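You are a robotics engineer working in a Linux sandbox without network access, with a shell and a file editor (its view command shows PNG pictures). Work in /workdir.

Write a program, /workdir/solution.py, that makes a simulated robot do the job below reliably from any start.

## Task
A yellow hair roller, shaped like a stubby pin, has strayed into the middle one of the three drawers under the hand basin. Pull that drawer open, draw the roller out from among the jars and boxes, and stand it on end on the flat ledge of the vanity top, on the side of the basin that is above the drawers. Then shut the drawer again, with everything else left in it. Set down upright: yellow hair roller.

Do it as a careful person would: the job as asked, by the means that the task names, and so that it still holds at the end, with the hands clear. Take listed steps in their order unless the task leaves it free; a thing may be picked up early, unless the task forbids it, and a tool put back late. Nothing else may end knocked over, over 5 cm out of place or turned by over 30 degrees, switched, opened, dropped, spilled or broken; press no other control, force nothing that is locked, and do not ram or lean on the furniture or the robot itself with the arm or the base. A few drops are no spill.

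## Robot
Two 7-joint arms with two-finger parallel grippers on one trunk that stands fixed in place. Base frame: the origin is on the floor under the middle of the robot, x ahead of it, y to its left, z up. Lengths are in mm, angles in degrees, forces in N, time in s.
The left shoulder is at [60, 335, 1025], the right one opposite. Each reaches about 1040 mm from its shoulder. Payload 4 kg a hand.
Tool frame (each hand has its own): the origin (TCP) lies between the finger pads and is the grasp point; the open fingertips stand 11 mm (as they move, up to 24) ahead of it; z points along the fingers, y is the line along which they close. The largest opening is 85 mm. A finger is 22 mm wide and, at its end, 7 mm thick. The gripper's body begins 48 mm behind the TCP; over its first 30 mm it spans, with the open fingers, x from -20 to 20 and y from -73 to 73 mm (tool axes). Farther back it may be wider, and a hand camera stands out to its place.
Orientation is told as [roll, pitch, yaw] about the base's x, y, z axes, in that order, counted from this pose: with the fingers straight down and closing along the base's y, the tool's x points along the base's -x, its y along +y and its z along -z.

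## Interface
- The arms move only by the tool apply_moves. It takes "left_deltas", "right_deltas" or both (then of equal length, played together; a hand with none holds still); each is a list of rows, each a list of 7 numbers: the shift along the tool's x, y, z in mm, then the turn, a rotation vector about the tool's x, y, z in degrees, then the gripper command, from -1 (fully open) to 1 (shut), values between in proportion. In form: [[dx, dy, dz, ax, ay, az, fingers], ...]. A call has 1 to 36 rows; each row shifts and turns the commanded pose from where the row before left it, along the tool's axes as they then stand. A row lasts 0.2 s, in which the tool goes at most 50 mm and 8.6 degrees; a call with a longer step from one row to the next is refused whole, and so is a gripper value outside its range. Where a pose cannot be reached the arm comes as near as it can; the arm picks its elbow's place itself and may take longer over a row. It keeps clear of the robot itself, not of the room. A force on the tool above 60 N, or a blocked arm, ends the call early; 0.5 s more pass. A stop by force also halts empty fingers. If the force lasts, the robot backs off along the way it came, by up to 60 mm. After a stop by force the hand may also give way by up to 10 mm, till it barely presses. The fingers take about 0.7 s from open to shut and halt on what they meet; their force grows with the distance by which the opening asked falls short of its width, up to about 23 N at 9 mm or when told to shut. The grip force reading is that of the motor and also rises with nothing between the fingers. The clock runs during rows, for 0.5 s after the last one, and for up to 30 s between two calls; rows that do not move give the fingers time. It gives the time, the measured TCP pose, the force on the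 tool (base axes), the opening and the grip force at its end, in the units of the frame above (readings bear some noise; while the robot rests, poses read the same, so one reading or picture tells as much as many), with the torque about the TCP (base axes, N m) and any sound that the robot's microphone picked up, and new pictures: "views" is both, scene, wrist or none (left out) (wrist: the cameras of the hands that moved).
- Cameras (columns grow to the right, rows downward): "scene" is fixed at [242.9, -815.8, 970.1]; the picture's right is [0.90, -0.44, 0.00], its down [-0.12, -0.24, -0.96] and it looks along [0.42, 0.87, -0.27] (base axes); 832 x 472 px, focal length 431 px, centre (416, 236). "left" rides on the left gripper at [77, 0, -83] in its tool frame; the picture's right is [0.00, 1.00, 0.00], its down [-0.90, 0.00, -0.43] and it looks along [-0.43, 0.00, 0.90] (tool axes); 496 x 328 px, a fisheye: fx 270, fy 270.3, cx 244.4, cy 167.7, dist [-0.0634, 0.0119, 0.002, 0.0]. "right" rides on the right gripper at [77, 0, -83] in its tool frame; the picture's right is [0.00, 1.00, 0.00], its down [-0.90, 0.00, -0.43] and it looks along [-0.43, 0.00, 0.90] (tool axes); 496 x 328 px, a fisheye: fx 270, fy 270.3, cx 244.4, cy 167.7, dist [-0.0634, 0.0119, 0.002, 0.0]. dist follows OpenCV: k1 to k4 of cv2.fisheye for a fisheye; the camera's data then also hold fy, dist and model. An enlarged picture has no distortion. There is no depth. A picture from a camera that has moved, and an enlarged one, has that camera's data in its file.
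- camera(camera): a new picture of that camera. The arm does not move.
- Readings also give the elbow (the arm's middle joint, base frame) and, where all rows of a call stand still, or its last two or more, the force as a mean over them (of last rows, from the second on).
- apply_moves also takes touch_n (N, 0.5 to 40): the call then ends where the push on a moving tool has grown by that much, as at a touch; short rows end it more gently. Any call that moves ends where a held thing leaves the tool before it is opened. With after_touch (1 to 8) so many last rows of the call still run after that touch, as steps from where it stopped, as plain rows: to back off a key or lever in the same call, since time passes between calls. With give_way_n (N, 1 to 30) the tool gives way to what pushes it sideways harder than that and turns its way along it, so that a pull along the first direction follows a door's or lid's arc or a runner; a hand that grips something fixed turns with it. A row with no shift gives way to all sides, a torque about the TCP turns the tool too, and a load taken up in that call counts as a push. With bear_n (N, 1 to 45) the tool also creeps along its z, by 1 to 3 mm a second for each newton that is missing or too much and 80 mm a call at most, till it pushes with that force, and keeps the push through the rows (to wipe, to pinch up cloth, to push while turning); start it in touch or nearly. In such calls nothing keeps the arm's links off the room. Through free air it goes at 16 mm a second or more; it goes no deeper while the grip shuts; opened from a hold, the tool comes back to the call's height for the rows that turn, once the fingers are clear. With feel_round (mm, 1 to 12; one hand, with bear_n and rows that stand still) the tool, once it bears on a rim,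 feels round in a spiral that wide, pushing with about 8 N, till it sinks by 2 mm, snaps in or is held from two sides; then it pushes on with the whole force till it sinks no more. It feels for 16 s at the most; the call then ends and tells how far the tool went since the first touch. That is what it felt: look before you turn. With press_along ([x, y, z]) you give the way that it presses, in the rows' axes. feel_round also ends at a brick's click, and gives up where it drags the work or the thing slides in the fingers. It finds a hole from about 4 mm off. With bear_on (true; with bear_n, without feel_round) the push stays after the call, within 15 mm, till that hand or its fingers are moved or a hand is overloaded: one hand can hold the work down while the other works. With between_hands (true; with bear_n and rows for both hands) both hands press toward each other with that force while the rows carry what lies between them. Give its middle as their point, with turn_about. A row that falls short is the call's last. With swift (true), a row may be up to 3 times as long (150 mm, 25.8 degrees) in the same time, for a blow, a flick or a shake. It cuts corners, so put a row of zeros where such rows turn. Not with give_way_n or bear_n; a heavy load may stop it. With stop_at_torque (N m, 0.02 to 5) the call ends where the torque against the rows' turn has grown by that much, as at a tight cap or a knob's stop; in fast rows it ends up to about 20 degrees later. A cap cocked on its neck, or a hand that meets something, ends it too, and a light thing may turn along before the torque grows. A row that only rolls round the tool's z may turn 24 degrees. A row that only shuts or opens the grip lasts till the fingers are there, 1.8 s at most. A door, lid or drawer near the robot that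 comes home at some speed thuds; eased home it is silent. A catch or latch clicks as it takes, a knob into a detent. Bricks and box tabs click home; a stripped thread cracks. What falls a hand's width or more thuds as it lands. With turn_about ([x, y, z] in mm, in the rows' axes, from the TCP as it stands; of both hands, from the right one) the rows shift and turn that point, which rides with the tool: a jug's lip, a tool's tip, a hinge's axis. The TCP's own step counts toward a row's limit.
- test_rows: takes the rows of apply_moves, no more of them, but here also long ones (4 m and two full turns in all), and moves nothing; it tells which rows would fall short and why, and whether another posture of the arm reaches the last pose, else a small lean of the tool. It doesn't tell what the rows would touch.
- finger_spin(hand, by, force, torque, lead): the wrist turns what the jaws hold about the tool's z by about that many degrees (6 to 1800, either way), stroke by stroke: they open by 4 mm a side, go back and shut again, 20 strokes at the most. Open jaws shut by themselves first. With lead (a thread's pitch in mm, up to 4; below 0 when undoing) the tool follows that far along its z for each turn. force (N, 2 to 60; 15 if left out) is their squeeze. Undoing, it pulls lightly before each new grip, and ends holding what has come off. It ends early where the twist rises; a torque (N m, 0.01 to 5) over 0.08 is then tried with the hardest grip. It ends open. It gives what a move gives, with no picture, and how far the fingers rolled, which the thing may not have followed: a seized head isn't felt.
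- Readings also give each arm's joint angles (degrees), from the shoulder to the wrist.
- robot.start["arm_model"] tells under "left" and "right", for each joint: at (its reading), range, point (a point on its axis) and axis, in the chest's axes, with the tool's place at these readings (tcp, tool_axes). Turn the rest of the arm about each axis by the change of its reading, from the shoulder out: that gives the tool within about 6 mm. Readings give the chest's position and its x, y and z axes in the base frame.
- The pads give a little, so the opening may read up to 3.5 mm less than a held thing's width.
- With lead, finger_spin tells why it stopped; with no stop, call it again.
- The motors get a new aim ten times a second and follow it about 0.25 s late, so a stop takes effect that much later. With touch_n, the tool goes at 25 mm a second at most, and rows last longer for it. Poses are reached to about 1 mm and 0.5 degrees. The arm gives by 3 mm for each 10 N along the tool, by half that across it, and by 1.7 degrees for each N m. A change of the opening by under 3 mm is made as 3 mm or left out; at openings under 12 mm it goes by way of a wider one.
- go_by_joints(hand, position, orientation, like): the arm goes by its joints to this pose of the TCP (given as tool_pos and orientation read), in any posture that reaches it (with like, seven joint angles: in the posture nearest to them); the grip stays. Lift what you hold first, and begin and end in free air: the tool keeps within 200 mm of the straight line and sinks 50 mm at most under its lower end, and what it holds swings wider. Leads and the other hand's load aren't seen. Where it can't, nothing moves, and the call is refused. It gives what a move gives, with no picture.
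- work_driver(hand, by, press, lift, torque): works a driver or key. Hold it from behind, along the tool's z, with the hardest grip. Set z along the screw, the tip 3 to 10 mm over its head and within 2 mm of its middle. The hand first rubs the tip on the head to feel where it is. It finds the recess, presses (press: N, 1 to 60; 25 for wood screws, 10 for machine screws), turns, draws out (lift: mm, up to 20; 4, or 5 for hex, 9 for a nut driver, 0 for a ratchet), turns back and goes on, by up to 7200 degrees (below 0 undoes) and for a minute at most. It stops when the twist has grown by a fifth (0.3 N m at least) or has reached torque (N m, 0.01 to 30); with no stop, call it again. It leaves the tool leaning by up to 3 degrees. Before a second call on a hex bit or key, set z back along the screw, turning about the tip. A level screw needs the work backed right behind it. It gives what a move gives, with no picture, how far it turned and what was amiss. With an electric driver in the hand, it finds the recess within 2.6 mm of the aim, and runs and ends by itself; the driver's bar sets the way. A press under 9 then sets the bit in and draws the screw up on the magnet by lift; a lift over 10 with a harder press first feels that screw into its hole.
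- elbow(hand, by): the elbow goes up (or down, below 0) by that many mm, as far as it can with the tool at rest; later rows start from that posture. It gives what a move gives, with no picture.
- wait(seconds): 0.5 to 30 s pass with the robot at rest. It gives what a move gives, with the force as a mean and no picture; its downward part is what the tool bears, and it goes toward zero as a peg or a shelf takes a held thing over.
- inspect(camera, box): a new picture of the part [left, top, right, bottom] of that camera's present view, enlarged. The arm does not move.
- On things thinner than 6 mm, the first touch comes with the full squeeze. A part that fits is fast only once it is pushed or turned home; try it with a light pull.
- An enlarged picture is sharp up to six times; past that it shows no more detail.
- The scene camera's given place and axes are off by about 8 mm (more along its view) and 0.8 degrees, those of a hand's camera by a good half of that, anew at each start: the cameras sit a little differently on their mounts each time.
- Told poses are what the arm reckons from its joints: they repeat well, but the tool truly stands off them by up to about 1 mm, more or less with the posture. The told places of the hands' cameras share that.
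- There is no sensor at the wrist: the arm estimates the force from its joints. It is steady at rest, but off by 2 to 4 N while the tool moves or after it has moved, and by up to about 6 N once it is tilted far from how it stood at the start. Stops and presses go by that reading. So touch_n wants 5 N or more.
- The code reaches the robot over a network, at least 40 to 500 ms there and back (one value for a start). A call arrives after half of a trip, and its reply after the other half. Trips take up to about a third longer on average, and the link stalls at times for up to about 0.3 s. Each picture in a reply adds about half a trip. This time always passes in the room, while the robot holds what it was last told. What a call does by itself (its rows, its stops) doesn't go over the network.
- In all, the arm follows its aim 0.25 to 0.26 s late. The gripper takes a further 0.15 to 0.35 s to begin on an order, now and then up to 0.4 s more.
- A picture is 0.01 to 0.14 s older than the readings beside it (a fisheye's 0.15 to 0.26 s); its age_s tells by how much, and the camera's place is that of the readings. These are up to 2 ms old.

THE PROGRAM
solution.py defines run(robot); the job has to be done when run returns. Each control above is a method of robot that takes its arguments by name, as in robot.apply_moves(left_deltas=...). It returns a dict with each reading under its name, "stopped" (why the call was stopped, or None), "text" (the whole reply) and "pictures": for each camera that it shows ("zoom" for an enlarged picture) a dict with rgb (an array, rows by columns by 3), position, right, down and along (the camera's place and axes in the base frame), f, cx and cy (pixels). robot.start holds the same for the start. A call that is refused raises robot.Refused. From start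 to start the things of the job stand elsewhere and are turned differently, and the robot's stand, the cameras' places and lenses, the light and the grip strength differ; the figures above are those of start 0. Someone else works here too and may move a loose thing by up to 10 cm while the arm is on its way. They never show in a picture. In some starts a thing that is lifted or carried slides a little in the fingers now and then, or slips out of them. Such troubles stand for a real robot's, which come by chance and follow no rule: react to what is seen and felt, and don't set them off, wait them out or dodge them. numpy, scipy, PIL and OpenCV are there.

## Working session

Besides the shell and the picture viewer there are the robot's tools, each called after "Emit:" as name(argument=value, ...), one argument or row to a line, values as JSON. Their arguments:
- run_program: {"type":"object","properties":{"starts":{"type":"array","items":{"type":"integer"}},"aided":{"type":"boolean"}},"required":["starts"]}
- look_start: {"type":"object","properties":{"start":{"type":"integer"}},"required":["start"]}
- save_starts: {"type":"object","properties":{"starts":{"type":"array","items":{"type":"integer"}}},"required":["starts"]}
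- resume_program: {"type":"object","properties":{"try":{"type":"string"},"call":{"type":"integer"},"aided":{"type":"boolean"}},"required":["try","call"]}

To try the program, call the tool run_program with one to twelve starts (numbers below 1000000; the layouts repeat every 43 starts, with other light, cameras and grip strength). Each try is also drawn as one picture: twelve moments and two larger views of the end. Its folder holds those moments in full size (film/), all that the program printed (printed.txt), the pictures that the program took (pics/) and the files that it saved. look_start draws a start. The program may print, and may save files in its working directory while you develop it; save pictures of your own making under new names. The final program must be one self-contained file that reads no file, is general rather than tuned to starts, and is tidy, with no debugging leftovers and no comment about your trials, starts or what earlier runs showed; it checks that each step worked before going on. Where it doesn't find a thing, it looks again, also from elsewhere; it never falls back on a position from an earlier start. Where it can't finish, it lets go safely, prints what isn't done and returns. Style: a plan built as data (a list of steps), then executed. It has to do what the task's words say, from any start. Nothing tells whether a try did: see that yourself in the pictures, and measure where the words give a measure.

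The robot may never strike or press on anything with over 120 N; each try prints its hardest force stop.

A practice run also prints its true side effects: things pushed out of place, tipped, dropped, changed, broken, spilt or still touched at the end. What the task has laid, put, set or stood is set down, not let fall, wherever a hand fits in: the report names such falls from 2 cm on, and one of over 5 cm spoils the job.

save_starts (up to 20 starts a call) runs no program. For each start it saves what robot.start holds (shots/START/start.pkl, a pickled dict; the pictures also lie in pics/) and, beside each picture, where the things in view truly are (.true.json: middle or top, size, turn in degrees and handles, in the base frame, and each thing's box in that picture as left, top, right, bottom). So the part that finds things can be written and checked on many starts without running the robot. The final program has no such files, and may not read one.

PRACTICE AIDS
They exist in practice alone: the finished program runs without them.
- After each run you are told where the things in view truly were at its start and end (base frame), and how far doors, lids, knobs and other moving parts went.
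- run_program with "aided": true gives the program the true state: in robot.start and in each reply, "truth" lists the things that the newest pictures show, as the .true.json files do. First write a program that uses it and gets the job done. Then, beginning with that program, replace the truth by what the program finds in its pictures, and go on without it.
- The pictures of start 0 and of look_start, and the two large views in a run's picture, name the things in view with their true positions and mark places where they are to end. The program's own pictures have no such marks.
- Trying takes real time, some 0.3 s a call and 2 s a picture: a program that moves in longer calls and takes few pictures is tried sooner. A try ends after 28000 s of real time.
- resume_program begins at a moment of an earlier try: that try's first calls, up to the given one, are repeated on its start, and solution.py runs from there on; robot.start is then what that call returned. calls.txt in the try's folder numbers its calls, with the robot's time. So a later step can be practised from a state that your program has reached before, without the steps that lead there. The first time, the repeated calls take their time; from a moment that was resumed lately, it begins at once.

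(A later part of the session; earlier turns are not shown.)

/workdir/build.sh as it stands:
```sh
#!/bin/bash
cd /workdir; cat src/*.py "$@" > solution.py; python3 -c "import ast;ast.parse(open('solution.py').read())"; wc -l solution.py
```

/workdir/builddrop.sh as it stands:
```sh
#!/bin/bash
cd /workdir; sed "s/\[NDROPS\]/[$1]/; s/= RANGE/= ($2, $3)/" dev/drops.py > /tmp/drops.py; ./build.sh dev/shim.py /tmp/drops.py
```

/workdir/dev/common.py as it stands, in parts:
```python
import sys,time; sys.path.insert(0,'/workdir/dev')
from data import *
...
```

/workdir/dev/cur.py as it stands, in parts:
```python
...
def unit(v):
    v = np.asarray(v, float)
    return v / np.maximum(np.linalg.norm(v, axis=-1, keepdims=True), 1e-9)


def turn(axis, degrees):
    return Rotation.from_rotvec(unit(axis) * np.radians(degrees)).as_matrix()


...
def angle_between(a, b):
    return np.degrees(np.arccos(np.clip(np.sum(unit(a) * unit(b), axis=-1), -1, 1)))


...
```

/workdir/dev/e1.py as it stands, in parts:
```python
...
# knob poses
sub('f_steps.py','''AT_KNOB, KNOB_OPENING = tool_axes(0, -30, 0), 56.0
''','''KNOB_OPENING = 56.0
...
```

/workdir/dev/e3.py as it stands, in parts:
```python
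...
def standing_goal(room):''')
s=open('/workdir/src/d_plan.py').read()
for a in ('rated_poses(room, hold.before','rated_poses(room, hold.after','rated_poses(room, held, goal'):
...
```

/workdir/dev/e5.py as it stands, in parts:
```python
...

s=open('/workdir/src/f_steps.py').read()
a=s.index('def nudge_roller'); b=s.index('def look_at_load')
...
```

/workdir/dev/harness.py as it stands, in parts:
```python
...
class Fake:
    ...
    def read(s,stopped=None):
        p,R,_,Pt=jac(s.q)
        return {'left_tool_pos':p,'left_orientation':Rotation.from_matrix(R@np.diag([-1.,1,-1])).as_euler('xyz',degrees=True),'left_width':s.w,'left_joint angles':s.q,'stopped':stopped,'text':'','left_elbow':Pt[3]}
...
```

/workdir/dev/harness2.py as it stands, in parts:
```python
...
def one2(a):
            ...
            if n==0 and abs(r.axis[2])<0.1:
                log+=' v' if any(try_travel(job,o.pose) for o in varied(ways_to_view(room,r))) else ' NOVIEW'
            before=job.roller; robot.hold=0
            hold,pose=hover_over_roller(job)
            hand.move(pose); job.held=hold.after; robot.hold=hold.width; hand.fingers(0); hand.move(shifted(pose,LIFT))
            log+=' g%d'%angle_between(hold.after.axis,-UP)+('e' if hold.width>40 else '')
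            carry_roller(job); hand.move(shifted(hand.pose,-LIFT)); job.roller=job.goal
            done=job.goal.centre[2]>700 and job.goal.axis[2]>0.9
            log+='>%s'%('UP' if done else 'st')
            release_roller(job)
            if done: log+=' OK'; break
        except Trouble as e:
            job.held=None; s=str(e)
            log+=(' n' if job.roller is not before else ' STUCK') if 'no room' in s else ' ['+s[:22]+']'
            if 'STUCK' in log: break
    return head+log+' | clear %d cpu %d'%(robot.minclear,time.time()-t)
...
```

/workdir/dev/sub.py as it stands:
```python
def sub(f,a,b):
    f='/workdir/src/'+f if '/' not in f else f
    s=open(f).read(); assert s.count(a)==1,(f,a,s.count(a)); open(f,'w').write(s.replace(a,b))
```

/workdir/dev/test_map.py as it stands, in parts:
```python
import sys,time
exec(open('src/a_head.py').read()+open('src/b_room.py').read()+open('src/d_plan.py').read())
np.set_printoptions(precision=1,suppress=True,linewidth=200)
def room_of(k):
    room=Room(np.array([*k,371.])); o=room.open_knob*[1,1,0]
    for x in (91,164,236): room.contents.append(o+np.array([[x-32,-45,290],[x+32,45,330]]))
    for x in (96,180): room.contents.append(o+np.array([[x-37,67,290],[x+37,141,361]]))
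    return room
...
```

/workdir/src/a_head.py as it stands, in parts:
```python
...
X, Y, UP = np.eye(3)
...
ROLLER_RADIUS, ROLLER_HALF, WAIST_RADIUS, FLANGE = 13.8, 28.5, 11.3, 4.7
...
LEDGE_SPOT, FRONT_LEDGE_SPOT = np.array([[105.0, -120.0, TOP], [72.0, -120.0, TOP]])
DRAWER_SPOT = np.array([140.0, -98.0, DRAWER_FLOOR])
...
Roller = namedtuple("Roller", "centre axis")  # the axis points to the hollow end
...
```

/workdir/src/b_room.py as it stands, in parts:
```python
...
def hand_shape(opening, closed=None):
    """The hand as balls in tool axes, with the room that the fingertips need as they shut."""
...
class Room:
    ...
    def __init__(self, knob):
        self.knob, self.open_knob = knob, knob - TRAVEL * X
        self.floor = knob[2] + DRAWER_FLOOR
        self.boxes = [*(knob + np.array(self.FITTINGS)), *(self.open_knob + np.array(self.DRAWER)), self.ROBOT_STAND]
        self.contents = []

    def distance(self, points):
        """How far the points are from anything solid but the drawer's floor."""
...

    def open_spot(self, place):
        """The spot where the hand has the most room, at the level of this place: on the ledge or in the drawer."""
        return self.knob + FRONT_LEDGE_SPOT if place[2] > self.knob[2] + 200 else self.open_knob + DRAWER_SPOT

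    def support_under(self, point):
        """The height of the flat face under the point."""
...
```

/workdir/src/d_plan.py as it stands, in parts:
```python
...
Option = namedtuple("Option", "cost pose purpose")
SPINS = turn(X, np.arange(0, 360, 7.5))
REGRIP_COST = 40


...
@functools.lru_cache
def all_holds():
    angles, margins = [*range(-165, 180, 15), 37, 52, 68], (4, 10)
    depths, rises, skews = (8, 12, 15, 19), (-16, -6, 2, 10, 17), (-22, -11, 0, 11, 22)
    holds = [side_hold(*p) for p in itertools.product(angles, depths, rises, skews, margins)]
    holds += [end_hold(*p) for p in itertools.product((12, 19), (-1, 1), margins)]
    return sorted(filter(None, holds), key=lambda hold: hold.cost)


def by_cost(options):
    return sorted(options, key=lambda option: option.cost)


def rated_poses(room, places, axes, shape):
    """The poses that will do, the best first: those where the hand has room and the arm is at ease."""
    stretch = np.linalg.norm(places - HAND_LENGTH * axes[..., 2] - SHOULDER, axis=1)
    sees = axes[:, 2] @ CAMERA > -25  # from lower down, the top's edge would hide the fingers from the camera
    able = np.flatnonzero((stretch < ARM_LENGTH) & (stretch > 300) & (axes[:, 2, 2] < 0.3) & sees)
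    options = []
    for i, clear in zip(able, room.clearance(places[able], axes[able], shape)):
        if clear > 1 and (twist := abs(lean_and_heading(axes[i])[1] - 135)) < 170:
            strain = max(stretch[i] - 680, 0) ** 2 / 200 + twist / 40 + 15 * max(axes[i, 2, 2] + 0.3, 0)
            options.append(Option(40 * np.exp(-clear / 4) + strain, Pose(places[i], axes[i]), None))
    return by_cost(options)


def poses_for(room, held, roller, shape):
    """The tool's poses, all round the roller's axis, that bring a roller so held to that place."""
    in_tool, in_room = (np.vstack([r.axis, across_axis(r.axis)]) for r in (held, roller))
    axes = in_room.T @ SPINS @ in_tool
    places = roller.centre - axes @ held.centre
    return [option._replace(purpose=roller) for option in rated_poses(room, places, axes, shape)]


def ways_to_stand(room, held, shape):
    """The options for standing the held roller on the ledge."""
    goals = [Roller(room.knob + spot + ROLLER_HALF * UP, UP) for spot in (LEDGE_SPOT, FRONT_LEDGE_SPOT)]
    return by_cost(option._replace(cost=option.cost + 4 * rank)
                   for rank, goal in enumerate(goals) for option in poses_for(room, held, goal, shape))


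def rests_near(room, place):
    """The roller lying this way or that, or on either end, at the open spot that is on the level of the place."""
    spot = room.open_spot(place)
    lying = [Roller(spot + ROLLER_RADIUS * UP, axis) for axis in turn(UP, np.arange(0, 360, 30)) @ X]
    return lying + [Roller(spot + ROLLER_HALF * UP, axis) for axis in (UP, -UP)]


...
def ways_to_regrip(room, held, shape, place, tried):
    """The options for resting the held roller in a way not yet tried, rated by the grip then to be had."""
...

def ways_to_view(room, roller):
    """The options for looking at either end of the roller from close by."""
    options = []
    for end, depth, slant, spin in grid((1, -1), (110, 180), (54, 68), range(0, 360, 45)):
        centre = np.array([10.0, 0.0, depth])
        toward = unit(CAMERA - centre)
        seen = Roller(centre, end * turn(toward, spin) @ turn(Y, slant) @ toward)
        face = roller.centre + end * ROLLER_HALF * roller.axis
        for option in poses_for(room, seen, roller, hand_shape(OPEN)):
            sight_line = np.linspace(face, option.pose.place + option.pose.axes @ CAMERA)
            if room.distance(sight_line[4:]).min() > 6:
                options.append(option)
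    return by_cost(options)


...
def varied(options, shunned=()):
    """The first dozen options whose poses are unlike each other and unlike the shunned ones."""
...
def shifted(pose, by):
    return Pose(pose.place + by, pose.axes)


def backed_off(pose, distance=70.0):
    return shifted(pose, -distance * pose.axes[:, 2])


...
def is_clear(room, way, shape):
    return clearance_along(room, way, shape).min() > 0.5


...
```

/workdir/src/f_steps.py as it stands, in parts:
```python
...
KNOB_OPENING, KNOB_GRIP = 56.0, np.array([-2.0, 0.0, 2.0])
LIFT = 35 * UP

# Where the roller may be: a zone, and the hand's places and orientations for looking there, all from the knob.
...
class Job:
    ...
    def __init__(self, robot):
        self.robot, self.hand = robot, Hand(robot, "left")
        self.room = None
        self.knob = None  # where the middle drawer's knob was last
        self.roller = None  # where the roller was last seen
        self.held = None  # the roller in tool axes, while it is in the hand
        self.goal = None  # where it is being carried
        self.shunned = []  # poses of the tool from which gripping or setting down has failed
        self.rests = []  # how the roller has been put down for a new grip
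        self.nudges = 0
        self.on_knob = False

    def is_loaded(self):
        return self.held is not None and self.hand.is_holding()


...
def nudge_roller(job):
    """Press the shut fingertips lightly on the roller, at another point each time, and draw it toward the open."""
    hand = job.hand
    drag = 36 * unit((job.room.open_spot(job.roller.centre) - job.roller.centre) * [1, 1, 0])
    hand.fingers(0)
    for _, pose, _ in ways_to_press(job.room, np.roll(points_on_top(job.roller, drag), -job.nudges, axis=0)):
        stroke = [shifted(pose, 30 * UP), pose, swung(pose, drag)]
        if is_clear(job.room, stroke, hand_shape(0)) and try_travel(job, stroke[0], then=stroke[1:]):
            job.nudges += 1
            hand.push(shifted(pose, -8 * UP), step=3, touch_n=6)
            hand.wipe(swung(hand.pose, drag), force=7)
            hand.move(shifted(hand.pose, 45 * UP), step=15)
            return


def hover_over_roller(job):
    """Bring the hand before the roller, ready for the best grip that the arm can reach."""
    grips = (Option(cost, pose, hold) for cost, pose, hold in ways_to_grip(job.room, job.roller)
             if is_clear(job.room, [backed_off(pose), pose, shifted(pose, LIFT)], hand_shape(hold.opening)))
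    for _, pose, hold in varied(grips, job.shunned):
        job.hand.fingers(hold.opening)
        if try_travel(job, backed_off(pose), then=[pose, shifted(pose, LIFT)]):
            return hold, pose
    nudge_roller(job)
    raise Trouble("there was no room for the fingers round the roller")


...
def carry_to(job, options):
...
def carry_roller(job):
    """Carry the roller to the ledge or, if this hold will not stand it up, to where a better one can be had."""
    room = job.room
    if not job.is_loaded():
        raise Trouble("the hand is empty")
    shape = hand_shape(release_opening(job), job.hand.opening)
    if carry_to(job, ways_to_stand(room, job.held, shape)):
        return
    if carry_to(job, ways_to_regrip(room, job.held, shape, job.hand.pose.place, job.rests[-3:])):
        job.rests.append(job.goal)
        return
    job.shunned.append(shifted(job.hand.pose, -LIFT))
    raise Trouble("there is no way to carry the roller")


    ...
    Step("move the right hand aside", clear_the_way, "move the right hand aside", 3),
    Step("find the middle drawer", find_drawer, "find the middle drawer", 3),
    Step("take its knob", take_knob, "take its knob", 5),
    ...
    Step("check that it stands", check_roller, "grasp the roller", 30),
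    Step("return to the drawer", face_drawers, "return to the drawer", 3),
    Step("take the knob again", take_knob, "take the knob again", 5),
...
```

```bash
cd /workdir; rm -rf src_v6; cp -r src src_v6; cat > /tmp/e.py <<'EOF'
import sys,re; sys.path.insert(0,'/workdir/dev')
from sub import sub
f='/workdir/src/d_plan.py'; s=open(f).read()
a=s.index('def rests_near'); b=s.index('def ways_to_view')
s=s[:a]+'''def ways_to_rest(room, held, shape, rests):
    """The options for putting the held roller down for a new grip, in one of the rated ways."""
    return by_cost(option._replace(cost=option.cost / 2 + rest.cost)
                   for rest in rests for option in poses_for(room, held, rest.purpose, shape))


def ways_to_grip(room, roller, ways_on):
    """The options for gripping the roller, each rated together with the best way on that its hold leaves."""
    grips, best = [], np.inf
    for hold in all_holds():
        if hold.cost > best + 3:
            break
        shape = hand_shape(hold.opening, hold.width)
        poses = poses_for(room, hold.before, roller, shape)
        if poses and (onward := ways_on(room, hold.after, shape)):
            extra = hold.cost + onward[0].cost
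            grips += [Option(cost + extra, pose, hold) for cost, pose, _ in poses]
            best = min(best, poses[0].cost + extra)
    return (Option(cost, pose, hold) for cost, pose, hold in by_cost(grips)
            if is_clear(room, [backed_off(pose), pose, shifted(pose, LIFT)], hand_shape(hold.opening)))


def rated_rests(room):
    """The ways in which the roller can rest in the drawer or on the ledge, rated by the grip then to be had."""
    lying = [(ROLLER_RADIUS, axis) for axis in turn(UP, np.arange(0, 360, 30)) @ X]
    on_end = [(ROLLER_HALF, UP), (ROLLER_HALF, -UP)]
    rests = []
    for spot, (height, axis) in itertools.product(room.open_spots, lying + on_end):
        roller = Roller(spot + height * UP, axis)
        grip = next(ways_to_grip(room, roller, ways_to_stand), None)
        rests.append(Option(REGRIP_COST + (grip.cost if grip else 4 * REGRIP_COST), None, roller))
    return rests


'''+s[b:]
s=s.replace('REGRIP_COST = 40\n','REGRIP_COST = 20\nLIFT = 35 * UP\n')
open(f,'w').write(s)
sub('b_room.py','''    def open_spot(self, place):
        """The spot where the hand has the most room, at the level of this place: on the ledge or in the drawer."""
        return self.knob + FRONT_LEDGE_SPOT if place[2] > self.knob[2] + 200 else self.open_knob + DRAWER_SPOT

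''','')
sub('b_room.py','''        self.contents = []
''','''        self.contents = []
        self.open_spots = [self.open_knob + DRAWER_SPOT, knob + FRONT_LEDGE_SPOT]  # where the hand has the most room
''')
sub('f_steps.py','''LIFT = 35 * UP
''','')
sub('f_steps.py','''        self.rests = []  # how the roller has been put down for a new grip
''','''        self.rests = None  # the ways to put it down for a new grip, once they are needed
''')
sub('f_steps.py','''    drag = 36 * unit((job.room.open_spot(job.roller.centre) - job.roller.centre) * [1, 1, 0])
''','''    drag = 36 * unit(min(job.room.open_spots - job.roller.centre, key=lambda way: abs(way[2])) * [1, 1, 0])
''')
sub('f_steps.py','''def hover_over_roller(job):
    """Bring the hand before the roller, ready for the best grip that the arm can reach."""
    grips = (Option(cost, pose, hold) for cost, pose, hold in ways_to_grip(job.room, job.roller)
             if is_clear(job.room, [backed_off(pose), pose, shifted(pose, LIFT)], hand_shape(hold.opening)))
    for _, pose, hold in varied(grips, job.shunned):
''','''def rests_ahead(job):
    """The rated rests that do not lead from the top back into the drawer."""
    job.rests = job.rests or rated_rests(job.room)
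    return [rest for rest in job.rests if rest.purpose.centre[2] > job.roller.centre[2] - 200]


def grips_to_try(job):
    """The good grips that can stand the roller up; then the poor ones, and those that lead to a new grip."""
    direct = list(ways_to_grip(job.room, job.roller, ways_to_stand))
    good = [grip for grip in direct if grip.cost < 2 * REGRIP_COST]
    yield from good
    indirect = ways_to_grip(job.room, job.roller, functools.partial(ways_to_rest, rests=rests_ahead(job)))
    yield from by_cost([*direct[len(good):], *indirect])


def hover_over_roller(job):
    """Bring the hand before the roller, ready for the best grip that the arm can reach."""
    for _, pose, hold in varied(grips_to_try(job), job.shunned):
''')
sub('f_steps.py','''    if carry_to(job, ways_to_regrip(room, job.held, shape, job.hand.pose.place, job.rests[-3:])):
        job.rests.append(job.goal)
        return
''','''    if carry_to(job, ways_to_rest(room, job.held, shape, rests_ahead(job))):
        # Should this rest not lead on, another one is tried first.
        job.rests = [rest._replace(cost=rest.cost + REGRIP_COST * (rest.purpose is job.goal)) for rest in job.rests]
        return
''')
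EOF
python3 /tmp/e.py; ./build.sh; cd dev; cat common.py | head; sed -i "s/log+='>%s'%('UP' if done else 'st')/log+='>%s'%('UP' if done else 'L' if job.goal.centre[2]>700 else 'st'); job.shunned.pop()/" harness2.py; time timeout 570 python3 -W ignore harness2.py free "[0,1,5,6,9,13,14,15,16,17,18,21,23,26,27]" | cut -c1-130
```

```text
1234 solution.py
import sys,time; sys.path.insert(0,'/workdir/dev')
from data import *
exec(''.join(open(f).read() for f in sorted(glob.glob('/workdir/src/*.py'))))
np.set_printoptions(precision=1,suppress=True,linewidth=200)
def off_of(log):
    r=log['far']; return camera_offset(View(r['pictures']['left']), np.array(r['left_tool_pos']), tool_axes(*r['left_orientation']), r['left_width'])
def view(pic, off):
    ax=np.array([pic['right'],pic['down'],pic['along']]); 
    R=ax.T@np.array([[0,1,0],[-0.9026,0,-0.4305],[-0.4305,0,0.9026]])
    return View(pic,R@off)
free 0 (698, 107) [ 124 -113] [-65 -75   0]  v g105>L g105>UP OK | clear 79 cpu 77
free 1 (648, 57) [ 162 -110] [-99  -7   0]  v g90e>L g68>UP OK | clear 54 cpu 75
free 5 (698, 7) [ 80 -99] [ 33 -94   0]  v n n g105>L g119>L g119>L g119>L g119>L g119>L g119>L g119>L g119>L g119>L | clear 68 cp
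free 6 (648, 107) [ 201 -103] [-97 -23   0]  v g90e>L g68>UP OK | clear 76 cpu 81
free 9 (748, 57) [139 -96] [ 68 -72   0]  v g105>UP OK | clear 99 cpu 53
free 13 (648, 107) [ 80 -90] [ 66 -75   0]  v n g90e>L g68>UP OK | clear 40 cpu 86
free 14 (698, 107) [ 90 -93] [ 48 -87   0]  v g90e>L g68>UP OK | clear 50 cpu 74
free 15 (648, 57) [ 161 -104] [-35 -93   0]  v g89>st g105>UP OK | clear 28 cpu 87
free 16 (748, 57) [ 155 -112] [-91 -40   0]  v g90e>L g37>UP OK | clear 77 cpu 62
free 17 (698, 57) [143 -98] [ 56 -82   0]  v g105>UP OK | clear 82 cpu 72
free 18 (648, 7) [  84 -106] [-80  59   0]  v n g90e>L g68>UP OK | clear 45 cpu 86
free 21 (698, 107) [190 -93] [ 19 -98   0]  v g119>L g105>UP OK | clear 22 cpu 93
real	9m30.023s
user	0m0.667s
sys	0m0.197s
```

```bash
cd /workdir/dev; pkill -f harness2; cat > t20.py <<'EOF'
from harness import *
c=np.array([h.cost for h in all_holds()]); print(len(c),[(l,int((c<l).sum())) for l in (8,10,12,15,20)])
def f(k):
    room=room_of(k); out=[]; t=time.time()
    for r in rated_rests(room):
        g=next(ways_to_grip(room,r.purpose,ways_to_stand),None) if r.cost<100 else None
        out.append('-' if g is None else '%d/%d(g%d)'%(g.cost,g.purpose.cost,angle_between(g.purpose.after.axis,-UP)))
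    return '%s\n  drawer %s\n  ledge %s'%(k,' '.join(out[:14]),' '.join(out[14:]))
with Pool(2) as p:
    for l in p.imap(f,[(698,7),(748,57),(648,107),(648,7)]): print(l,flush=True)
EOF
time python3 -W ignore t20.py
```

```text
5178 [(8, 509), (10, 844), (12, 1207), (15, 1916), (20, 3204)]
(698, 7)
  drawer - 47/14(g89) 32/14(g75) 15/6(g68) 28/21(g68) - - - - - - 53/14(g105) 5/1(g37) -
  ledge - - - 48/15(g51) 28/7(g59) 26/7(g59) 29/7(g59) 47/14(g37) - - - - 3/3(g45) -
(748, 57)
  drawer - 75/22(g105) 38/6(g89) 19/6(g75) 32/21(g68) - - - - - - 56/14(g105) 10/4(g37) -
  ledge - - - 56/22(g45) 31/7(g51) 27/7(g59) 29/7(g51) 47/14(g37) - - - - 3/3(g45) -
(648, 107)
  drawer - 30/9(g75) 15/6(g75) 10/6(g68) 25/14(g75) - - 53/14(g105) - - - 47/8(g89) 3/1(g29) -
  ledge 39/11(g105) 38/6(g89) 36/6(g89) 23/6(g68) 21/6(g75) 21/6(g75) 20/6(g75) 21/6(g68) 35/6(g89) 36/6(g89) 39/11(g105) 38/11(g105) 3/3(g45) -
(648, 7)
  drawer - 37/9(g89) 23/6(g75) 10/6(g68) 25/14(g75) - - 61/14(g105) - - - 50/14(g105) 3/1(g29) -
  ledge 61/14(g105) 55/9(g89) 51/9(g89) 32/7(g51) 22/6(g68) 22/6(g68) 23/6(g68) 39/14(g59) 50/9(g89) 63/11(g89) 61/14(g105) 60/9(g105) 3/3(g45) -
real	4m2.242s
user	7m19.425s
sys	0m0.250s
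```

```bash
cd /workdir; cat > /tmp/e.py <<'EOF'
import sys,re; sys.path.insert(0,'/workdir/dev')
from sub import sub
f='/workdir/src/d_plan.py'; s=open(f).read()
a=s.index('def rated_rests'); b=s.index('def ways_to_view')
s=s[:a]+'''def rated_rests(room):
    """The ways in which the roller can rest in the drawer or on the ledge, rated by the grips that it then takes."""
    lying = [(ROLLER_RADIUS, axis) for axis in turn(UP, np.arange(0, 360, 30)) @ X]
    on_end = [(ROLLER_HALF, UP), (ROLLER_HALF, -UP)]
    rests = [Roller(spot + height * UP, axis) for spot in room.open_spots for height, axis in lying + on_end]
    holds = all_holds(depths=(19,), skews=(0,), margins=(10,))
    loads = [(hold.after, hand_shape(hold.opening, hold.width)) for hold in holds]
    at_rest = np.array([[least_cost(poses_for(room, held, rest, shape)) for rest in rests] for held, shape in loads])
    gripping = at_rest + np.array([[hold.cost] for hold in holds])
    onward = np.array([least_cost(ways_to_stand(room, held, shape)) for held, shape in loads])
    for _ in range(4):  # each round looks one more grip ahead
        ratings = REGRIP_COST + np.min(gripping + onward[:, None], axis=0)
        onward = np.minimum(onward, np.min(at_rest / 2 + ratings, axis=1))
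    return [Option(min(rating, 12 * REGRIP_COST), None, rest) for rating, rest in zip(ratings, rests)]


'''+s[b:]
open(f,'w').write(s)
sub('d_plan.py','''def all_holds():
    angles, margins = [*range(-165, 180, 15), 37, 52, 68], (4, 10)
    depths, rises, skews = (8, 12, 15, 19), (-16, -6, 2, 10, 17), (-22, -11, 0, 11, 22)
''','''def all_holds(depths=(8, 12, 15, 19), skews=(-22, -11, 0, 11, 22), margins=(4, 10)):
    angles, rises = [*range(-165, 180, 15), 37, 52, 68], (-16, -6, 2, 10, 17)
''')
sub('d_plan.py','''def rated_poses(''','''def least_cost(options):
    return min((option.cost for option in options), default=np.inf)


def rated_poses(''')
sub('f_steps.py','''def rests_ahead(job):
    """The rated rests that do not lead from the top back into the drawer."""
    job.rests = job.rests or rated_rests(job.room)
    return [rest for rest in job.rests if rest.purpose.centre[2] > job.roller.centre[2] - 200]


''','')
sub('f_steps.py','''        self.rests = None  # the ways to put it down for a new grip, once they are needed
''','')
sub('f_steps.py','''    def is_loaded(self):''','''    @functools.cached_property
    def rests(self):
        """The ways to put the roller down for a new grip."""
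        return rated_rests(self.room)

    def is_loaded(self):''')
f='/workdir/src/f_steps.py'; s=open(f).read().replace('rests_ahead(job)','job.rests'); open(f,'w').write(s)
EOF
python3 /tmp/e.py; ./build.sh; cd dev; cat > t20.py <<'EOF'
from harness import *
def f(k):
    room=room_of(k); t=time.time(); out=['%d'%r.cost for r in rated_rests(room)]
    return '%s drawer %s | ledge %s cpu %d'%(k,' '.join(out[:14]),' '.join(out[14:]),time.time()-t)
with Pool(2) as p:
    for l in p.imap(f,[(698,7),(748,57),(648,107),(648,7),(698,107),(698,57)]): print(l,flush=True)
EOF
python3 -W ignore t20.py; timeout 540 python3 -W ignore harness2.py free "[0,1,5,6,9,13,14,15,16,17,18,21,23,26,27]" | cut -c1-130
```

```text
1239 solution.py
(698, 7) drawer 99 67 53 35 52 213 97 100 147 164 140 74 28 151 | ledge 129 103 101 72 48 46 49 99 97 100 172 172 27 150 cpu 2
(748, 57) drawer 240 240 58 39 58 240 240 240 240 199 149 77 32 224 | ledge 212 240 240 240 51 47 49 240 240 240 216 204 27 193 cpu 2
(648, 107) drawer 74 50 35 30 45 77 73 74 87 89 88 67 26 97 | ledge 59 58 56 43 41 41 40 41 55 56 59 58 25 86 cpu 3
(648, 7) drawer 81 57 43 30 45 91 80 82 120 117 125 71 26 120 | ledge 82 81 78 52 42 42 43 61 77 84 82 80 25 105 cpu 2
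(698, 107) drawer 79 55 41 30 45 85 79 79 108 106 114 69 26 109 | ledge 80 81 76 59 43 42 41 50 75 78 79 69 25 98 cpu 2
(698, 57) drawer 87 58 46 31 46 101 88 94 129 141 133 71 26 136 | ledge 108 90 90 63 46 43 45 60 90 91 106 128 25 127 cpu 2
free 0 (698, 107) [ 124 -113] [-65 -75   0]  v g105>L g105>UP OK | clear 79 cpu 23
free 1 (648, 57) [ 162 -110] [-99  -7   0]  v g90e>L g68>UP OK | clear 54 cpu 14
free 5 (698, 7) [ 80 -99] [ 33 -94   0]  v n n g119>L g90e>st g89>UP OK | clear 25 cpu 27
free 6 (648, 107) [ 201 -103] [-97 -23   0]  v g90e>L g68>UP OK | clear 76 cpu 14
free 9 (748, 57) [139 -96] [ 68 -72   0]  v g105>UP OK | clear 99 cpu 6
free 13 (648, 107) [ 80 -90] [ 66 -75   0]  v n g90e>L g68>UP OK | clear 40 cpu 18
free 14 (698, 107) [ 90 -93] [ 48 -87   0]  v g90e>L g68>UP OK | clear 50 cpu 13
free 15 (648, 57) [ 161 -104] [-35 -93   0]  v g89>st g105>UP OK | clear 28 cpu 19
free 16 (748, 57) [ 155 -112] [-91 -40   0]  v g90e>L g90e>L g119>st g105>st g105>UP OK | clear 70 cpu 30
free 17 (698, 57) [143 -98] [ 56 -82   0]  v g105>UP OK | clear 82 cpu 9
free 18 (648, 7) [  84 -106] [-80  59   0]  v n g90e>L g68>UP OK | clear 45 cpu 19
free 21 (698, 107) [190 -93] [ 19 -98   0]  v g119>L g105>UP OK | clear 22 cpu 25
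free 23 (748, 57) [ 138 -111] [-34 -93   0]  v g105>st g105>st g105>UP OK | clear 72 cpu 14
free 26 (698, 7) [  80 -112] [-99   5   0]  v n n n g90e>L g59>UP OK | clear 60 cpu 24
free 27 (648, 107) [ 161 -111] [-32 -94   0]  v g89>L g68>UP OK | clear 61 cpu 20
```

```bash
cd /workdir; cat > /tmp/e.py <<'EOF'
import sys,re; sys.path.insert(0,'/workdir/dev')
from sub import sub
sub('d_plan.py','''    holds = all_holds(depths=(19,), skews=(0,), margins=(10,))
    loads = [(hold.after, hand_shape(hold.opening, hold.width)) for hold in holds]
    at_rest = np.array([[least_cost(poses_for(room, held, rest, shape)) for rest in rests] for held, shape in loads])
    gripping = at_rest + np.array([[hold.cost] for hold in holds])
    onward = np.array([least_cost(ways_to_stand(room, held, shape)) for held, shape in loads])
    for _ in range(4):  # each round looks one more grip ahead
        ratings = REGRIP_COST + np.min(gripping + onward[:, None], axis=0)
        onward = np.minimum(onward, np.min(at_rest / 2 + ratings, axis=1))
''','''    gripping, resting, onward = [], [], []  # the costs for each hold: at each rest, and from there to the goal
    for hold in all_holds(depths=(19,), skews=(-22, 0, 22), margins=(7,)):
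        shape = hand_shape(hold.opening, hold.width)
        gripping.append([hold.cost + least_cost(poses_for(room, hold.before, rest, shape)) for rest in rests])
        resting.append([least_cost(poses_for(room, hold.after, rest, shape)) / 2 for rest in rests])
        onward.append(least_cost(ways_to_stand(room, hold.after, shape)))
    for _ in range(4):  # each round looks one more grip ahead
        ratings = REGRIP_COST + np.min(np.transpose(gripping) + onward, axis=1)
        onward = np.minimum(onward, np.min(resting + ratings, axis=1))
''')
EOF
python3 /tmp/e.py; ./build.sh; cd dev; python3 -W ignore t20.py; timeout 540 python3 -W ignore harness2.py free,ledge "[2,5,9,12,16,19,23,26,30,37]" | cut -c1-130
```

```text
1240 solution.py
(698, 7) drawer 102 68 53 36 50 125 100 103 148 167 140 74 30 155 | ledge 131 106 104 71 49 47 50 72 100 103 176 176 28 154 cpu 11
(748, 57) drawer 122 118 55 40 53 130 121 117 161 195 144 77 33 220 | ledge 208 119 117 77 52 48 51 74 115 117 212 199 28 188 cpu 11
(648, 107) drawer 77 51 36 32 45 80 76 74 89 91 90 67 28 99 | ledge 61 58 56 45 43 43 42 42 55 57 60 59 27 88 cpu 16
(648, 7) drawer 84 57 44 32 45 94 83 82 120 119 126 71 28 123 | ledge 82 78 74 53 44 43 45 63 73 85 81 82 27 107 cpu 14
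(698, 107) drawer 82 56 42 32 45 88 82 79 108 109 116 70 28 112 | ledge 79 77 72 60 44 43 43 51 71 74 78 71 27 101 cpu 14
(698, 57) drawer 90 58 46 32 46 104 91 96 130 143 135 71 28 140 | ledge 111 93 93 65 47 44 47 61 93 94 109 130 27 128 cpu 13
free 2 (748, 57) [109 -90] [-7 99  0]  NOVIEW g68>UP OK | clear 80 cpu 13
free 5 (698, 7) [ 80 -99] [ 33 -94   0]  v n n g119>st g105>st g105>UP OK | clear 71 cpu 25
free 9 (748, 57) [139 -96] [ 68 -72   0]  v g105>UP OK | clear 99 cpu 12
free 12 (698, 7) [ 171 -109] [ 0 99  0]  v g68>UP OK | clear 95 cpu 2
free 16 (748, 57) [ 155 -112] [-91 -40   0]  v g90e>L g37>UP OK | clear 77 cpu 19
free 19 (698, 7) [ 169 -106] [-87  47   0]  v g59>st g68>UP OK | clear 74 cpu 15
free 23 (748, 57) [ 138 -111] [-34 -93   0]  v g105>st g105>st g105>UP OK | clear 72 cpu 19
free 26 (698, 7) [  80 -112] [-99   5   0]  v n n n g90e>L g59>UP OK | clear 60 cpu 26
free 30 (748, 57) [ 159 -112] [ 8 99  0]  v g75>UP OK | clear 70 cpu 2
free 37 (748, 57) [ 111 -112] [-28 -95   0]  v n g119>st g105>st g105>UP OK | clear 68 cpu 20
ledge 2 (748, 57) [  49 -101] [-7 99  0]  v g29>UP OK | clear 132 cpu 18
ledge 5 (698, 7) [  79 -172] [ 33 -94   0]  v g150>L g90e>L g59>UP OK | clear 131 cpu 25
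ledge 9 (748, 57) [155 -86] [ 68 -72   0]  v g150>L g105>st g105>st g105>UP OK | clear 28 cpu 53
ledge 12 (698, 7) [  62 -134] [ 0 99  0]  v g51>UP OK | clear 202 cpu 16
ledge 16 (748, 57) [ 88 -99] [-91 -40   0]  v g37>UP OK | clear 195 cpu 15
ledge 19 (698, 7) [  44 -139] [-87  47   0]  v g68>UP OK | clear 149 cpu 4
ledge 23 (748, 57) [ 52 -95] [-34 -93   0]  v g90e>L g37>UP OK | clear 187 cpu 20
ledge 26 (698, 7) [145 -74] [-99   5   0]  v g51>UP OK | clear 202 cpu 3
ledge 30 (748, 57) [126 -78] [ 8 99  0]  v g90e>L g37>UP OK | clear 225 cpu 20
ledge 37 (748, 57) [ 143 -138] [-28 -95   0]  v g90e>L g37>UP OK | clear 197 cpu 18
```

```bash
cd /workdir; cat > /tmp/e.py <<'EOF'
import sys,re; sys.path.insert(0,'/workdir/dev')
from sub import sub
sub('f_steps.py','find_drawer, "find the middle drawer", 3)','find_drawer, "find the middle drawer", 8)')
sub('f_steps.py','face_drawers, "return to the drawer", 3)','face_drawers, "return to the drawer", 8)')
EOF
python3 /tmp/e.py; ./builddrop.sh 2 450 760; cd dev; (python3 -W ignore harness2.py lean,leancorner,corner,wall,up,carton,basin,inverted "range(7)" > /tmp/hard.txt 2>&1 &) ; echo started
```

```text
1310 solution.py
started
```

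Emit:
run_program(
  starts=[47,61,59,63,66,44],
  aided=true,
)

```text
start 47: the program ran to its end; ended at 371 s after 221 calls; force stops 0; side effects: yellow hair roller was dropped, not set down; picture: runs/039_start47/film.png
truly, at the start (base frame, mm): vanity second drawer middle [813.0, 107.0, 344.0], slid to 0.0 (shut 0.0, open 288.0); vanity top top [881.0, -23.0, 780.0], turned -90.0 degrees
truly, at the end (base frame, mm): vanity second drawer middle [813.0, 107.0, 344.0], slid to 0.0 (shut 0.0, open 288.0); yellow hair roller middle [754.0, -14.0, 808.0], turned 60.0 degrees; vanity top top [881.0, -23.0, 780.0], turned -90.0 degrees; vanity top drawer middle [802.0, 107.0, 541.0], slid to 0.0 (shut 0.0, open 288.0); dental floss middle [852.0, 117.0, 507.0], turned -90.0 degrees; rose soap middle [864.0, 208.0, 510.0], turned -89.0 degrees; vanity door middle [682.0, 459.0, 372.0], turned to 0.0 degrees (shut 0.0, open 92.0)
truly, parts that move: vanity second drawer slides from 0 (shut) to 288 (open) mm: 0 at the start, 0 to 288 on the way, 0 at the end; vanity top drawer slides from 0 (shut) to 288 (open) mm: 0 at the start, 0 to 0 on the way, 0 at the end; brown hair clip jaw turns from 0 (shut) to 40 (open) degrees: -0 at the start, -0 to -0 on the way, -0 at the end; vanity door turns from 0 (shut) to 92 (open) degrees: 0 at the start, 0 to 0 on the way, 0 at the end; vanity lowest drawer slides from 0 (shut) to 288 (open) mm: 0 at the start, 0 to 0 on the way, 0 at the end; basin mixer lever turns from 0 (shut) to 26 (open) degrees: -0 at the start, -0 to -0 on the way, -0 at the end
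Could not carry it to the ledge: dropped on purpose.
Could not grasp the roller: there was no room for the fingers round the roller.
Could not carry it to the ledge: dropped on purpose.
Could not check that it stands: the roller does not stand on the ledge yet.
The roller stands on the ledge and the drawer is shut.

start 61: the program ran to its end; ended at 259 s after 157 calls; force stops 0; side effects: yellow hair roller was dropped, not set down; picture: runs/039_start61/film.png
truly, at the start (base frame, mm): vanity second drawer middle [813.0, 57.0, 344.0], slid to 0.0 (shut 0.0, open 288.0); vanity top top [881.0, -73.0, 780.0], turned -90.0 degrees
truly, at the end (base frame, mm): vanity second drawer middle [813.0, 57.0, 344.0], slid to 0.0 (shut 0.0, open 288.0); yellow hair roller middle [751.0, -61.0, 808.0], turned 6.0 degrees; vanity top top [881.0, -73.0, 780.0], turned -90.0 degrees; vanity top drawer middle [802.0, 57.0, 541.0], slid to 0.0 (shut 0.0, open 288.0); vanity door middle [682.0, 409.0, 372.0], turned to 0.0 degrees (shut 0.0, open 92.0)
truly, parts that move: vanity second drawer slides from 0 (shut) to 288 (open) mm: 0 at the start, 0 to 288 on the way, 0 at the end; vanity top drawer slides from 0 (shut) to 288 (open) mm: 0 at the start, 0 to 0 on the way, 0 at the end; vanity door turns from 0 (shut) to 92 (open) degrees: 0 at the start, 0 to 0 on the way, 0 at the end; vanity lowest drawer slides from 0 (shut) to 288 (open) mm: 0 at the start, 0 to 0 on the way, 0 at the end; basin mixer lever turns from 0 (shut) to 26 (open) degrees: -0 at the start, -0 to -0 on the way, -0 at the end
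Could not find the middle drawer: it found no way there; nothing moved.
Could not carry it to the ledge: dropped on purpose.
Could not carry it to the ledge: dropped on purpose.
The roller stands on the ledge and the drawer is shut.

start 59: the program ran to its end; ended at 450 s after 221 calls; force stops 0; side effects: yellow hair roller was dropped, not set down; picture: runs/039_start59/film.png
truly, at the start (base frame, mm): vanity second drawer middle [863.0, 7.0, 344.0], slid to 0.0 (shut 0.0, open 288.0); vanity top top [931.0, -123.0, 780.0], turned -90.0 degrees
truly, at the end (base frame, mm): vanity second drawer middle [863.0, 7.0, 344.0], slid to 0.0 (shut 0.0, open 288.0); yellow hair roller middle [802.0, -113.0, 808.0], turned -157.0 degrees; vanity top top [931.0, -123.0, 780.0], turned -90.0 degrees; vanity top drawer middle [852.0, 7.0, 541.0], slid to 0.0 (shut 0.0, open 288.0); vanity door middle [732.0, 359.0, 372.0], turned to 0.0 degrees (shut 0.0, open 92.0)
truly, parts that move: vanity second drawer slides from 0 (shut) to 288 (open) mm: 0 at the start, 0 to 288 on the way, 0 at the end; vanity top drawer slides from 0 (shut) to 288 (open) mm: 0 at the start, 0 to 0 on the way, 0 at the end; vanity door turns from 0 (shut) to 92 (open) degrees: 0 at the start, 0 to 0 on the way, 0 at the end; vanity lowest drawer slides from 0 (shut) to 288 (open) mm: 0 at the start, 0 to 0 on the way, 0 at the end; basin mixer lever turns from 0 (shut) to 26 (open) degrees: -0 at the start, -0 to -0 on the way, -0 at the end
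Could not carry it to the ledge: dropped on purpose.
Could not carry it to the ledge: dropped on purpose.
Could not check that it stands: the roller does not stand on the ledge yet.
Could not check that it stands: the roller does not stand on the ledge yet.
The roller stands on the ledge and the drawer is shut.

start 63: the program ran to its end; ended at 306 s after 153 calls; force stops 0; side effects: yellow hair roller was dropped, not set down; picture: runs/039_start63/film.png
truly, at the start (base frame, mm): vanity second drawer middle [863.0, 57.0, 344.0], slid to 0.0 (shut 0.0, open 288.0); vanity top top [931.0, -73.0, 780.0], turned -90.0 degrees
truly, at the end (base frame, mm): vanity second drawer middle [863.0, 57.0, 344.0], slid to 0.0 (shut 0.0, open 288.0); yellow hair roller middle [803.0, -64.0, 808.0], turned 28.0 degrees; vanity top top [931.0, -73.0, 780.0], turned -90.0 degrees; vanity top drawer middle [852.0, 57.0, 541.0], slid to 0.0 (shut 0.0, open 288.0); vanity door middle [732.0, 409.0, 372.0], turned to 0.0 degrees (shut 0.0, open 92.0)
truly, parts that move: vanity second drawer slides from 0 (shut) to 288 (open) mm: 0 at the start, 0 to 288 on the way, 0 at the end; vanity top drawer slides from 0 (shut) to 288 (open) mm: 0 at the start, 0 to 0 on the way, 0 at the end; vanity door turns from 0 (shut) to 92 (open) degrees: 0 at the start, 0 to 0 on the way, 0 at the end; vanity lowest drawer slides from 0 (shut) to 288 (open) mm: 0 at the start, 0 to 0 on the way, 0 at the end; basin mixer lever turns from 0 (shut) to 26 (open) degrees: -0 at the start, -0 to -0 on the way, -0 at the end
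Could not carry it to the ledge: dropped on purpose.
Could not carry it to the ledge: dropped on purpose.
The roller stands on the ledge and the drawer is shut.

start 66: the program ran to its end; ended at 328 s after 179 calls; force stops 0; side effects: yellow hair roller was dropped, not set down; picture: runs/039_start66/film.png
truly, at the start (base frame, mm): vanity second drawer middle [863.0, 107.0, 344.0], slid to 0.0 (shut 0.0, open 288.0); vanity top top [931.0, -23.0, 780.0], turned -90.0 degrees
truly, at the end (base frame, mm): vanity second drawer middle [863.0, 107.0, 344.0], slid to 0.0 (shut 0.0, open 288.0); yellow hair roller middle [801.0, -13.0, 808.0], turned -128.0 degrees; vanity top top [931.0, -23.0, 780.0], turned -90.0 degrees; vanity top drawer middle [852.0, 107.0, 541.0], slid to 0.0 (shut 0.0, open 288.0); vanity door middle [732.0, 459.0, 372.0], turned to 0.0 degrees (shut 0.0, open 92.0)
truly, parts that move: vanity second drawer slides from 0 (shut) to 288 (open) mm: 0 at the start, 0 to 288 on the way, 0 at the end; vanity top drawer slides from 0 (shut) to 288 (open) mm: 0 at the start, 0 to 0 on the way, 0 at the end; vanity door turns from 0 (shut) to 92 (open) degrees: 0 at the start, 0 to 0 on the way, 0 at the end; vanity lowest drawer slides from 0 (shut) to 288 (open) mm: 0 at the start, 0 to 0 on the way, 0 at the end; basin mixer lever turns from 0 (shut) to 26 (open) degrees: -0 at the start, -0 to -0 on the way, -0 at the end
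Could not carry it to the ledge: dropped on purpose.
Could not grasp the roller: there was no room for the fingers round the roller.
Could not carry it to the ledge: dropped on purpose.
The roller stands on the ledge and the drawer is shut.

start 44: the program ran to its end; ended at 284 s after 172 calls; force stops 0; side effects: yellow hair roller was dropped, not set down; picture: runs/039_start44/film.png
truly, at the start (base frame, mm): vanity second drawer middle [913.0, 57.0, 344.0], slid to 0.0 (shut 0.0, open 288.0); vanity top top [981.0, -73.0, 780.0], turned -90.0 degrees
truly, at the end (base frame, mm): vanity second drawer middle [913.0, 57.0, 344.0], slid to 0.0 (shut 0.0, open 288.0); yellow hair roller middle [850.0, -62.0, 808.0], turned -108.0 degrees; vanity top top [981.0, -73.0, 780.0], turned -90.0 degrees; vanity top drawer middle [902.0, 57.0, 541.0], slid to 0.0 (shut 0.0, open 288.0); vanity door middle [782.0, 409.0, 372.0], turned to 0.0 degrees (shut 0.0, open 92.0)
truly, parts that move: vanity second drawer slides from 0 (shut) to 288 (open) mm: 0 at the start, 0 to 288 on the way, 0 at the end; vanity top drawer slides from 0 (shut) to 288 (open) mm: 0 at the start, 0 to 0 on the way, 0 at the end; vanity door turns from 0 (shut) to 92 (open) degrees: 0 at the start, 0 to 0 on the way, 0 at the end; vanity lowest drawer slides from 0 (shut) to 288 (open) mm: 0 at the start, 0 to 0 on the way, 0 at the end; basin mixer lever turns from 0 (shut) to 26 (open) degrees: -0 at the start, -0 to -0 on the way, -0 at the end
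Could not carry it to the ledge: dropped on purpose.
Could not grasp the roller: there was no room for the fingers round the roller.
Could not carry it to the ledge: dropped on purpose.
The roller stands on the ledge and the drawer is shut.
```

```bash
cd /workdir; cut -c1-130 /tmp/hard.txt | head -100; awk 'length>120' src/*.py; cat build.sh; wc -l src/*.py
```

```text
lean 0 (698, 107) [ 112 -128] [-31 -36  87]  g51>UP OK | clear 80 cpu 4
lean 1 (648, 57) [  80 -116] [-92  -6  37]  g89>st g90e>L g68>UP OK | clear 51 cpu 24
lean 2 (748, 57) [107 -66] [-3 52 84]  g14>st g37>UP OK | clear 75 cpu 16
lean 3 (698, 57) [110 -73] [-68 -40 -60]  g135>L g90e>L g59>UP OK | clear 85 cpu 25
lean 4 (648, 7) [ 248 -132] [ 48 -18  85]  n n g119>L g105>UP OK | clear 43 cpu 27
lean 5 (698, 7) [  88 -123] [-21  60 -76]  n g68>st g68>UP OK | clear 65 cpu 17
lean 6 (648, 107) [  80 -133] [-67 -16  72]  n n n g105>L g105>UP OK | clear 58 cpu 32
leancorner 0 (698, 107) [  80 -134] [-87  -9  46]  n n n n g90e>L g68>UP OK | clear 60 cpu 35
leancorner 1 (648, 57) [  65 -122] [-10 -64  75]  n n g119>L g105>UP OK | clear 14 cpu 34
leancorner 2 (748, 57) [  80 -132] [-78 -17  59]  n n n n g90e>L g37>UP OK | clear 77 cpu 38
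leancorner 3 (698, 57) [  71 -126] [-32 -41  84]  n g105>L g90e>L g59>UP OK | clear 54 cpu 44
leancorner 4 (648, 7) [  80 -132] [-78 -15  59]  n n n n g90e>L g68>UP OK | clear 61 cpu 41
leancorner 5 (698, 7) [  74 -130] [-44 -23  86]  n g105>L g150>L g90e>L g59>UP OK | clear 66 cpu 119
leancorner 6 (648, 107) [  80 -123] [-76 -53  35]  g89>L g68>UP OK | clear 51 cpu 30
corner 0 (698, 107) [  77 -120] [-65 -75   0]  v g119>L g105>UP OK | clear 29 cpu 65
corner 1 (648, 57) [ 78 -66] [-99  -7   0]  v n n g89>st g89>UP OK | clear 38 cpu 31
corner 2 (748, 57) [  65 -121] [-7 99  0]  v STUCK | clear 81 cpu 13
corner 3 (698, 57) [ 80 -90] [85 51  0]  v g75>UP OK | clear 51 cpu 2
corner 4 (648, 7) [ 81 -73] [ 93 -35   0]  v n g89>UP OK | clear 39 cpu 20
corner 5 (698, 7) [ 72 -82] [ 33 -94   0]  v n n n g105>st g105>UP OK | clear 65 cpu 36
corner 6 (648, 107) [ 80 -70] [-97 -23   0]  v n g105>L g105>UP OK | clear 43 cpu 53
wall 0 (698, 107) [124 -81] [-65 -75   0]  v g105>UP OK | clear 54 cpu 37
wall 1 (648, 57) [ 162 -134] [-99  -7   0]  v g90e>L g68>UP OK | clear 75 cpu 27
wall 2 (748, 57) [ 65 -90] [-7 99  0]  NOVIEW STUCK | clear 102 cpu 14
wall 3 (698, 57) [ 80 -90] [85 51  0]  v g75>UP OK | clear 51 cpu 4
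wall 4 (648, 7) [ 123 -127] [ 93 -35   0]  v g90e>L g68>UP OK | clear 45 cpu 26
wall 5 (698, 7) [ 72 -99] [ 33 -94   0]  v n n n g119>st g105>st g105>UP OK | clear 71 cpu 35
wall 6 (648, 107) [  80 -103] [-97 -23   0]  v g105>L g89>UP OK | clear 40 cpu 29
up 0 (698, 107) [124 -63] [  0   0 100]  g37>UP OK | clear 85 cpu 4
up 1 (648, 57) [ 162 -137] [   0    0 -100]  g150>L g105>UP OK | clear 69 cpu 40
up 2 (748, 57) [109 -64] [  0   0 100]  g29>UP OK | clear 49 cpu 22
up 3 (698, 57) [  62 -108] [   0    0 -100]  n n n n g89>UP OK | clear 52 cpu 37
up 4 (648, 7) [123 -64] [   0    0 -100]  g150>L g105>UP OK | clear 99 cpu 38
up 5 (698, 7) [ 63 -99] [  0   0 100]  n n n n g90e>L g59>UP OK | clear 61 cpu 36
up 6 (648, 107) [  63 -103] [  0   0 100]  n n n n g90e>L g68>UP OK | clear 40 cpu 46
carton 0 (698, 107) [100  15] [-65 -75   0]  v g89>UP OK | clear 46 cpu 31
carton 1 (648, 57) [230 -11] [-99  -7   0]  v g75>UP OK | clear 93 cpu 6
carton 2 (748, 57) [167   5] [-7 99  0]  v g75>UP OK | clear 91 cpu 7
carton 3 (698, 57) [223 -11] [85 51  0]  v g105>st g105>UP OK | clear 96 cpu 35
carton 4 (648, 7) [239 -14] [ 93 -35   0]  v g105>st g119>L g105>UP OK | clear 80 cpu 53
carton 5 (698, 7) [150 -13] [ 33 -94   0]  v g89>UP OK | clear 32 cpu 4
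carton 6 (648, 107) [178   0] [-97 -23   0]  v g89>UP OK | clear 23 cpu 7
basin 0 (698, 107) [190 175] [-65 -75   0]  v g75>UP OK | clear 156 cpu 9
basin 1 (648, 57) [227 150] [-99  -7   0]  v g68>UP OK | clear 149 cpu 6
basin 2 (748, 57) [193 165] [-7 99  0]  [the arm fell short] g90e>L g37>UP OK | clear 134 cpu 27
basin 3 (698, 57) [213 139] [85 51  0]  v g105>UP OK | clear 61 cpu 30
basin 4 (648, 7) [193 165] [ 93 -35   0]  v g105>UP OK | clear 129 cpu 34
basin 5 (698, 7) [201 137] [ 33 -94   0]  v g105>UP OK | clear 66 cpu 23
basin 6 (648, 107) [204 184] [-97 -23   0]  v g68>UP OK | clear 139 cpu 7
inverted 0 (698, 107) [  61 -107] [   0    0 -100]  g75>L [there is no way back t] [there is no way back t] [there is no way back 
inverted 1 (648, 57) [ 126 -127] [   0    0 -100]  g119>L g105>UP OK | clear 151 cpu 77
#!/bin/bash
cd /workdir; cat src/*.py "$@" > solution.py; python3 -c "import ast;ast.parse(open('solution.py').read())"; wc -l solution.py
   69 src/a_head.py
  117 src/b_room.py
  275 src/c_see.py
  254 src/d_plan.py
  113 src/e_hand.py
  412 src/f_steps.py
 1240 total
```

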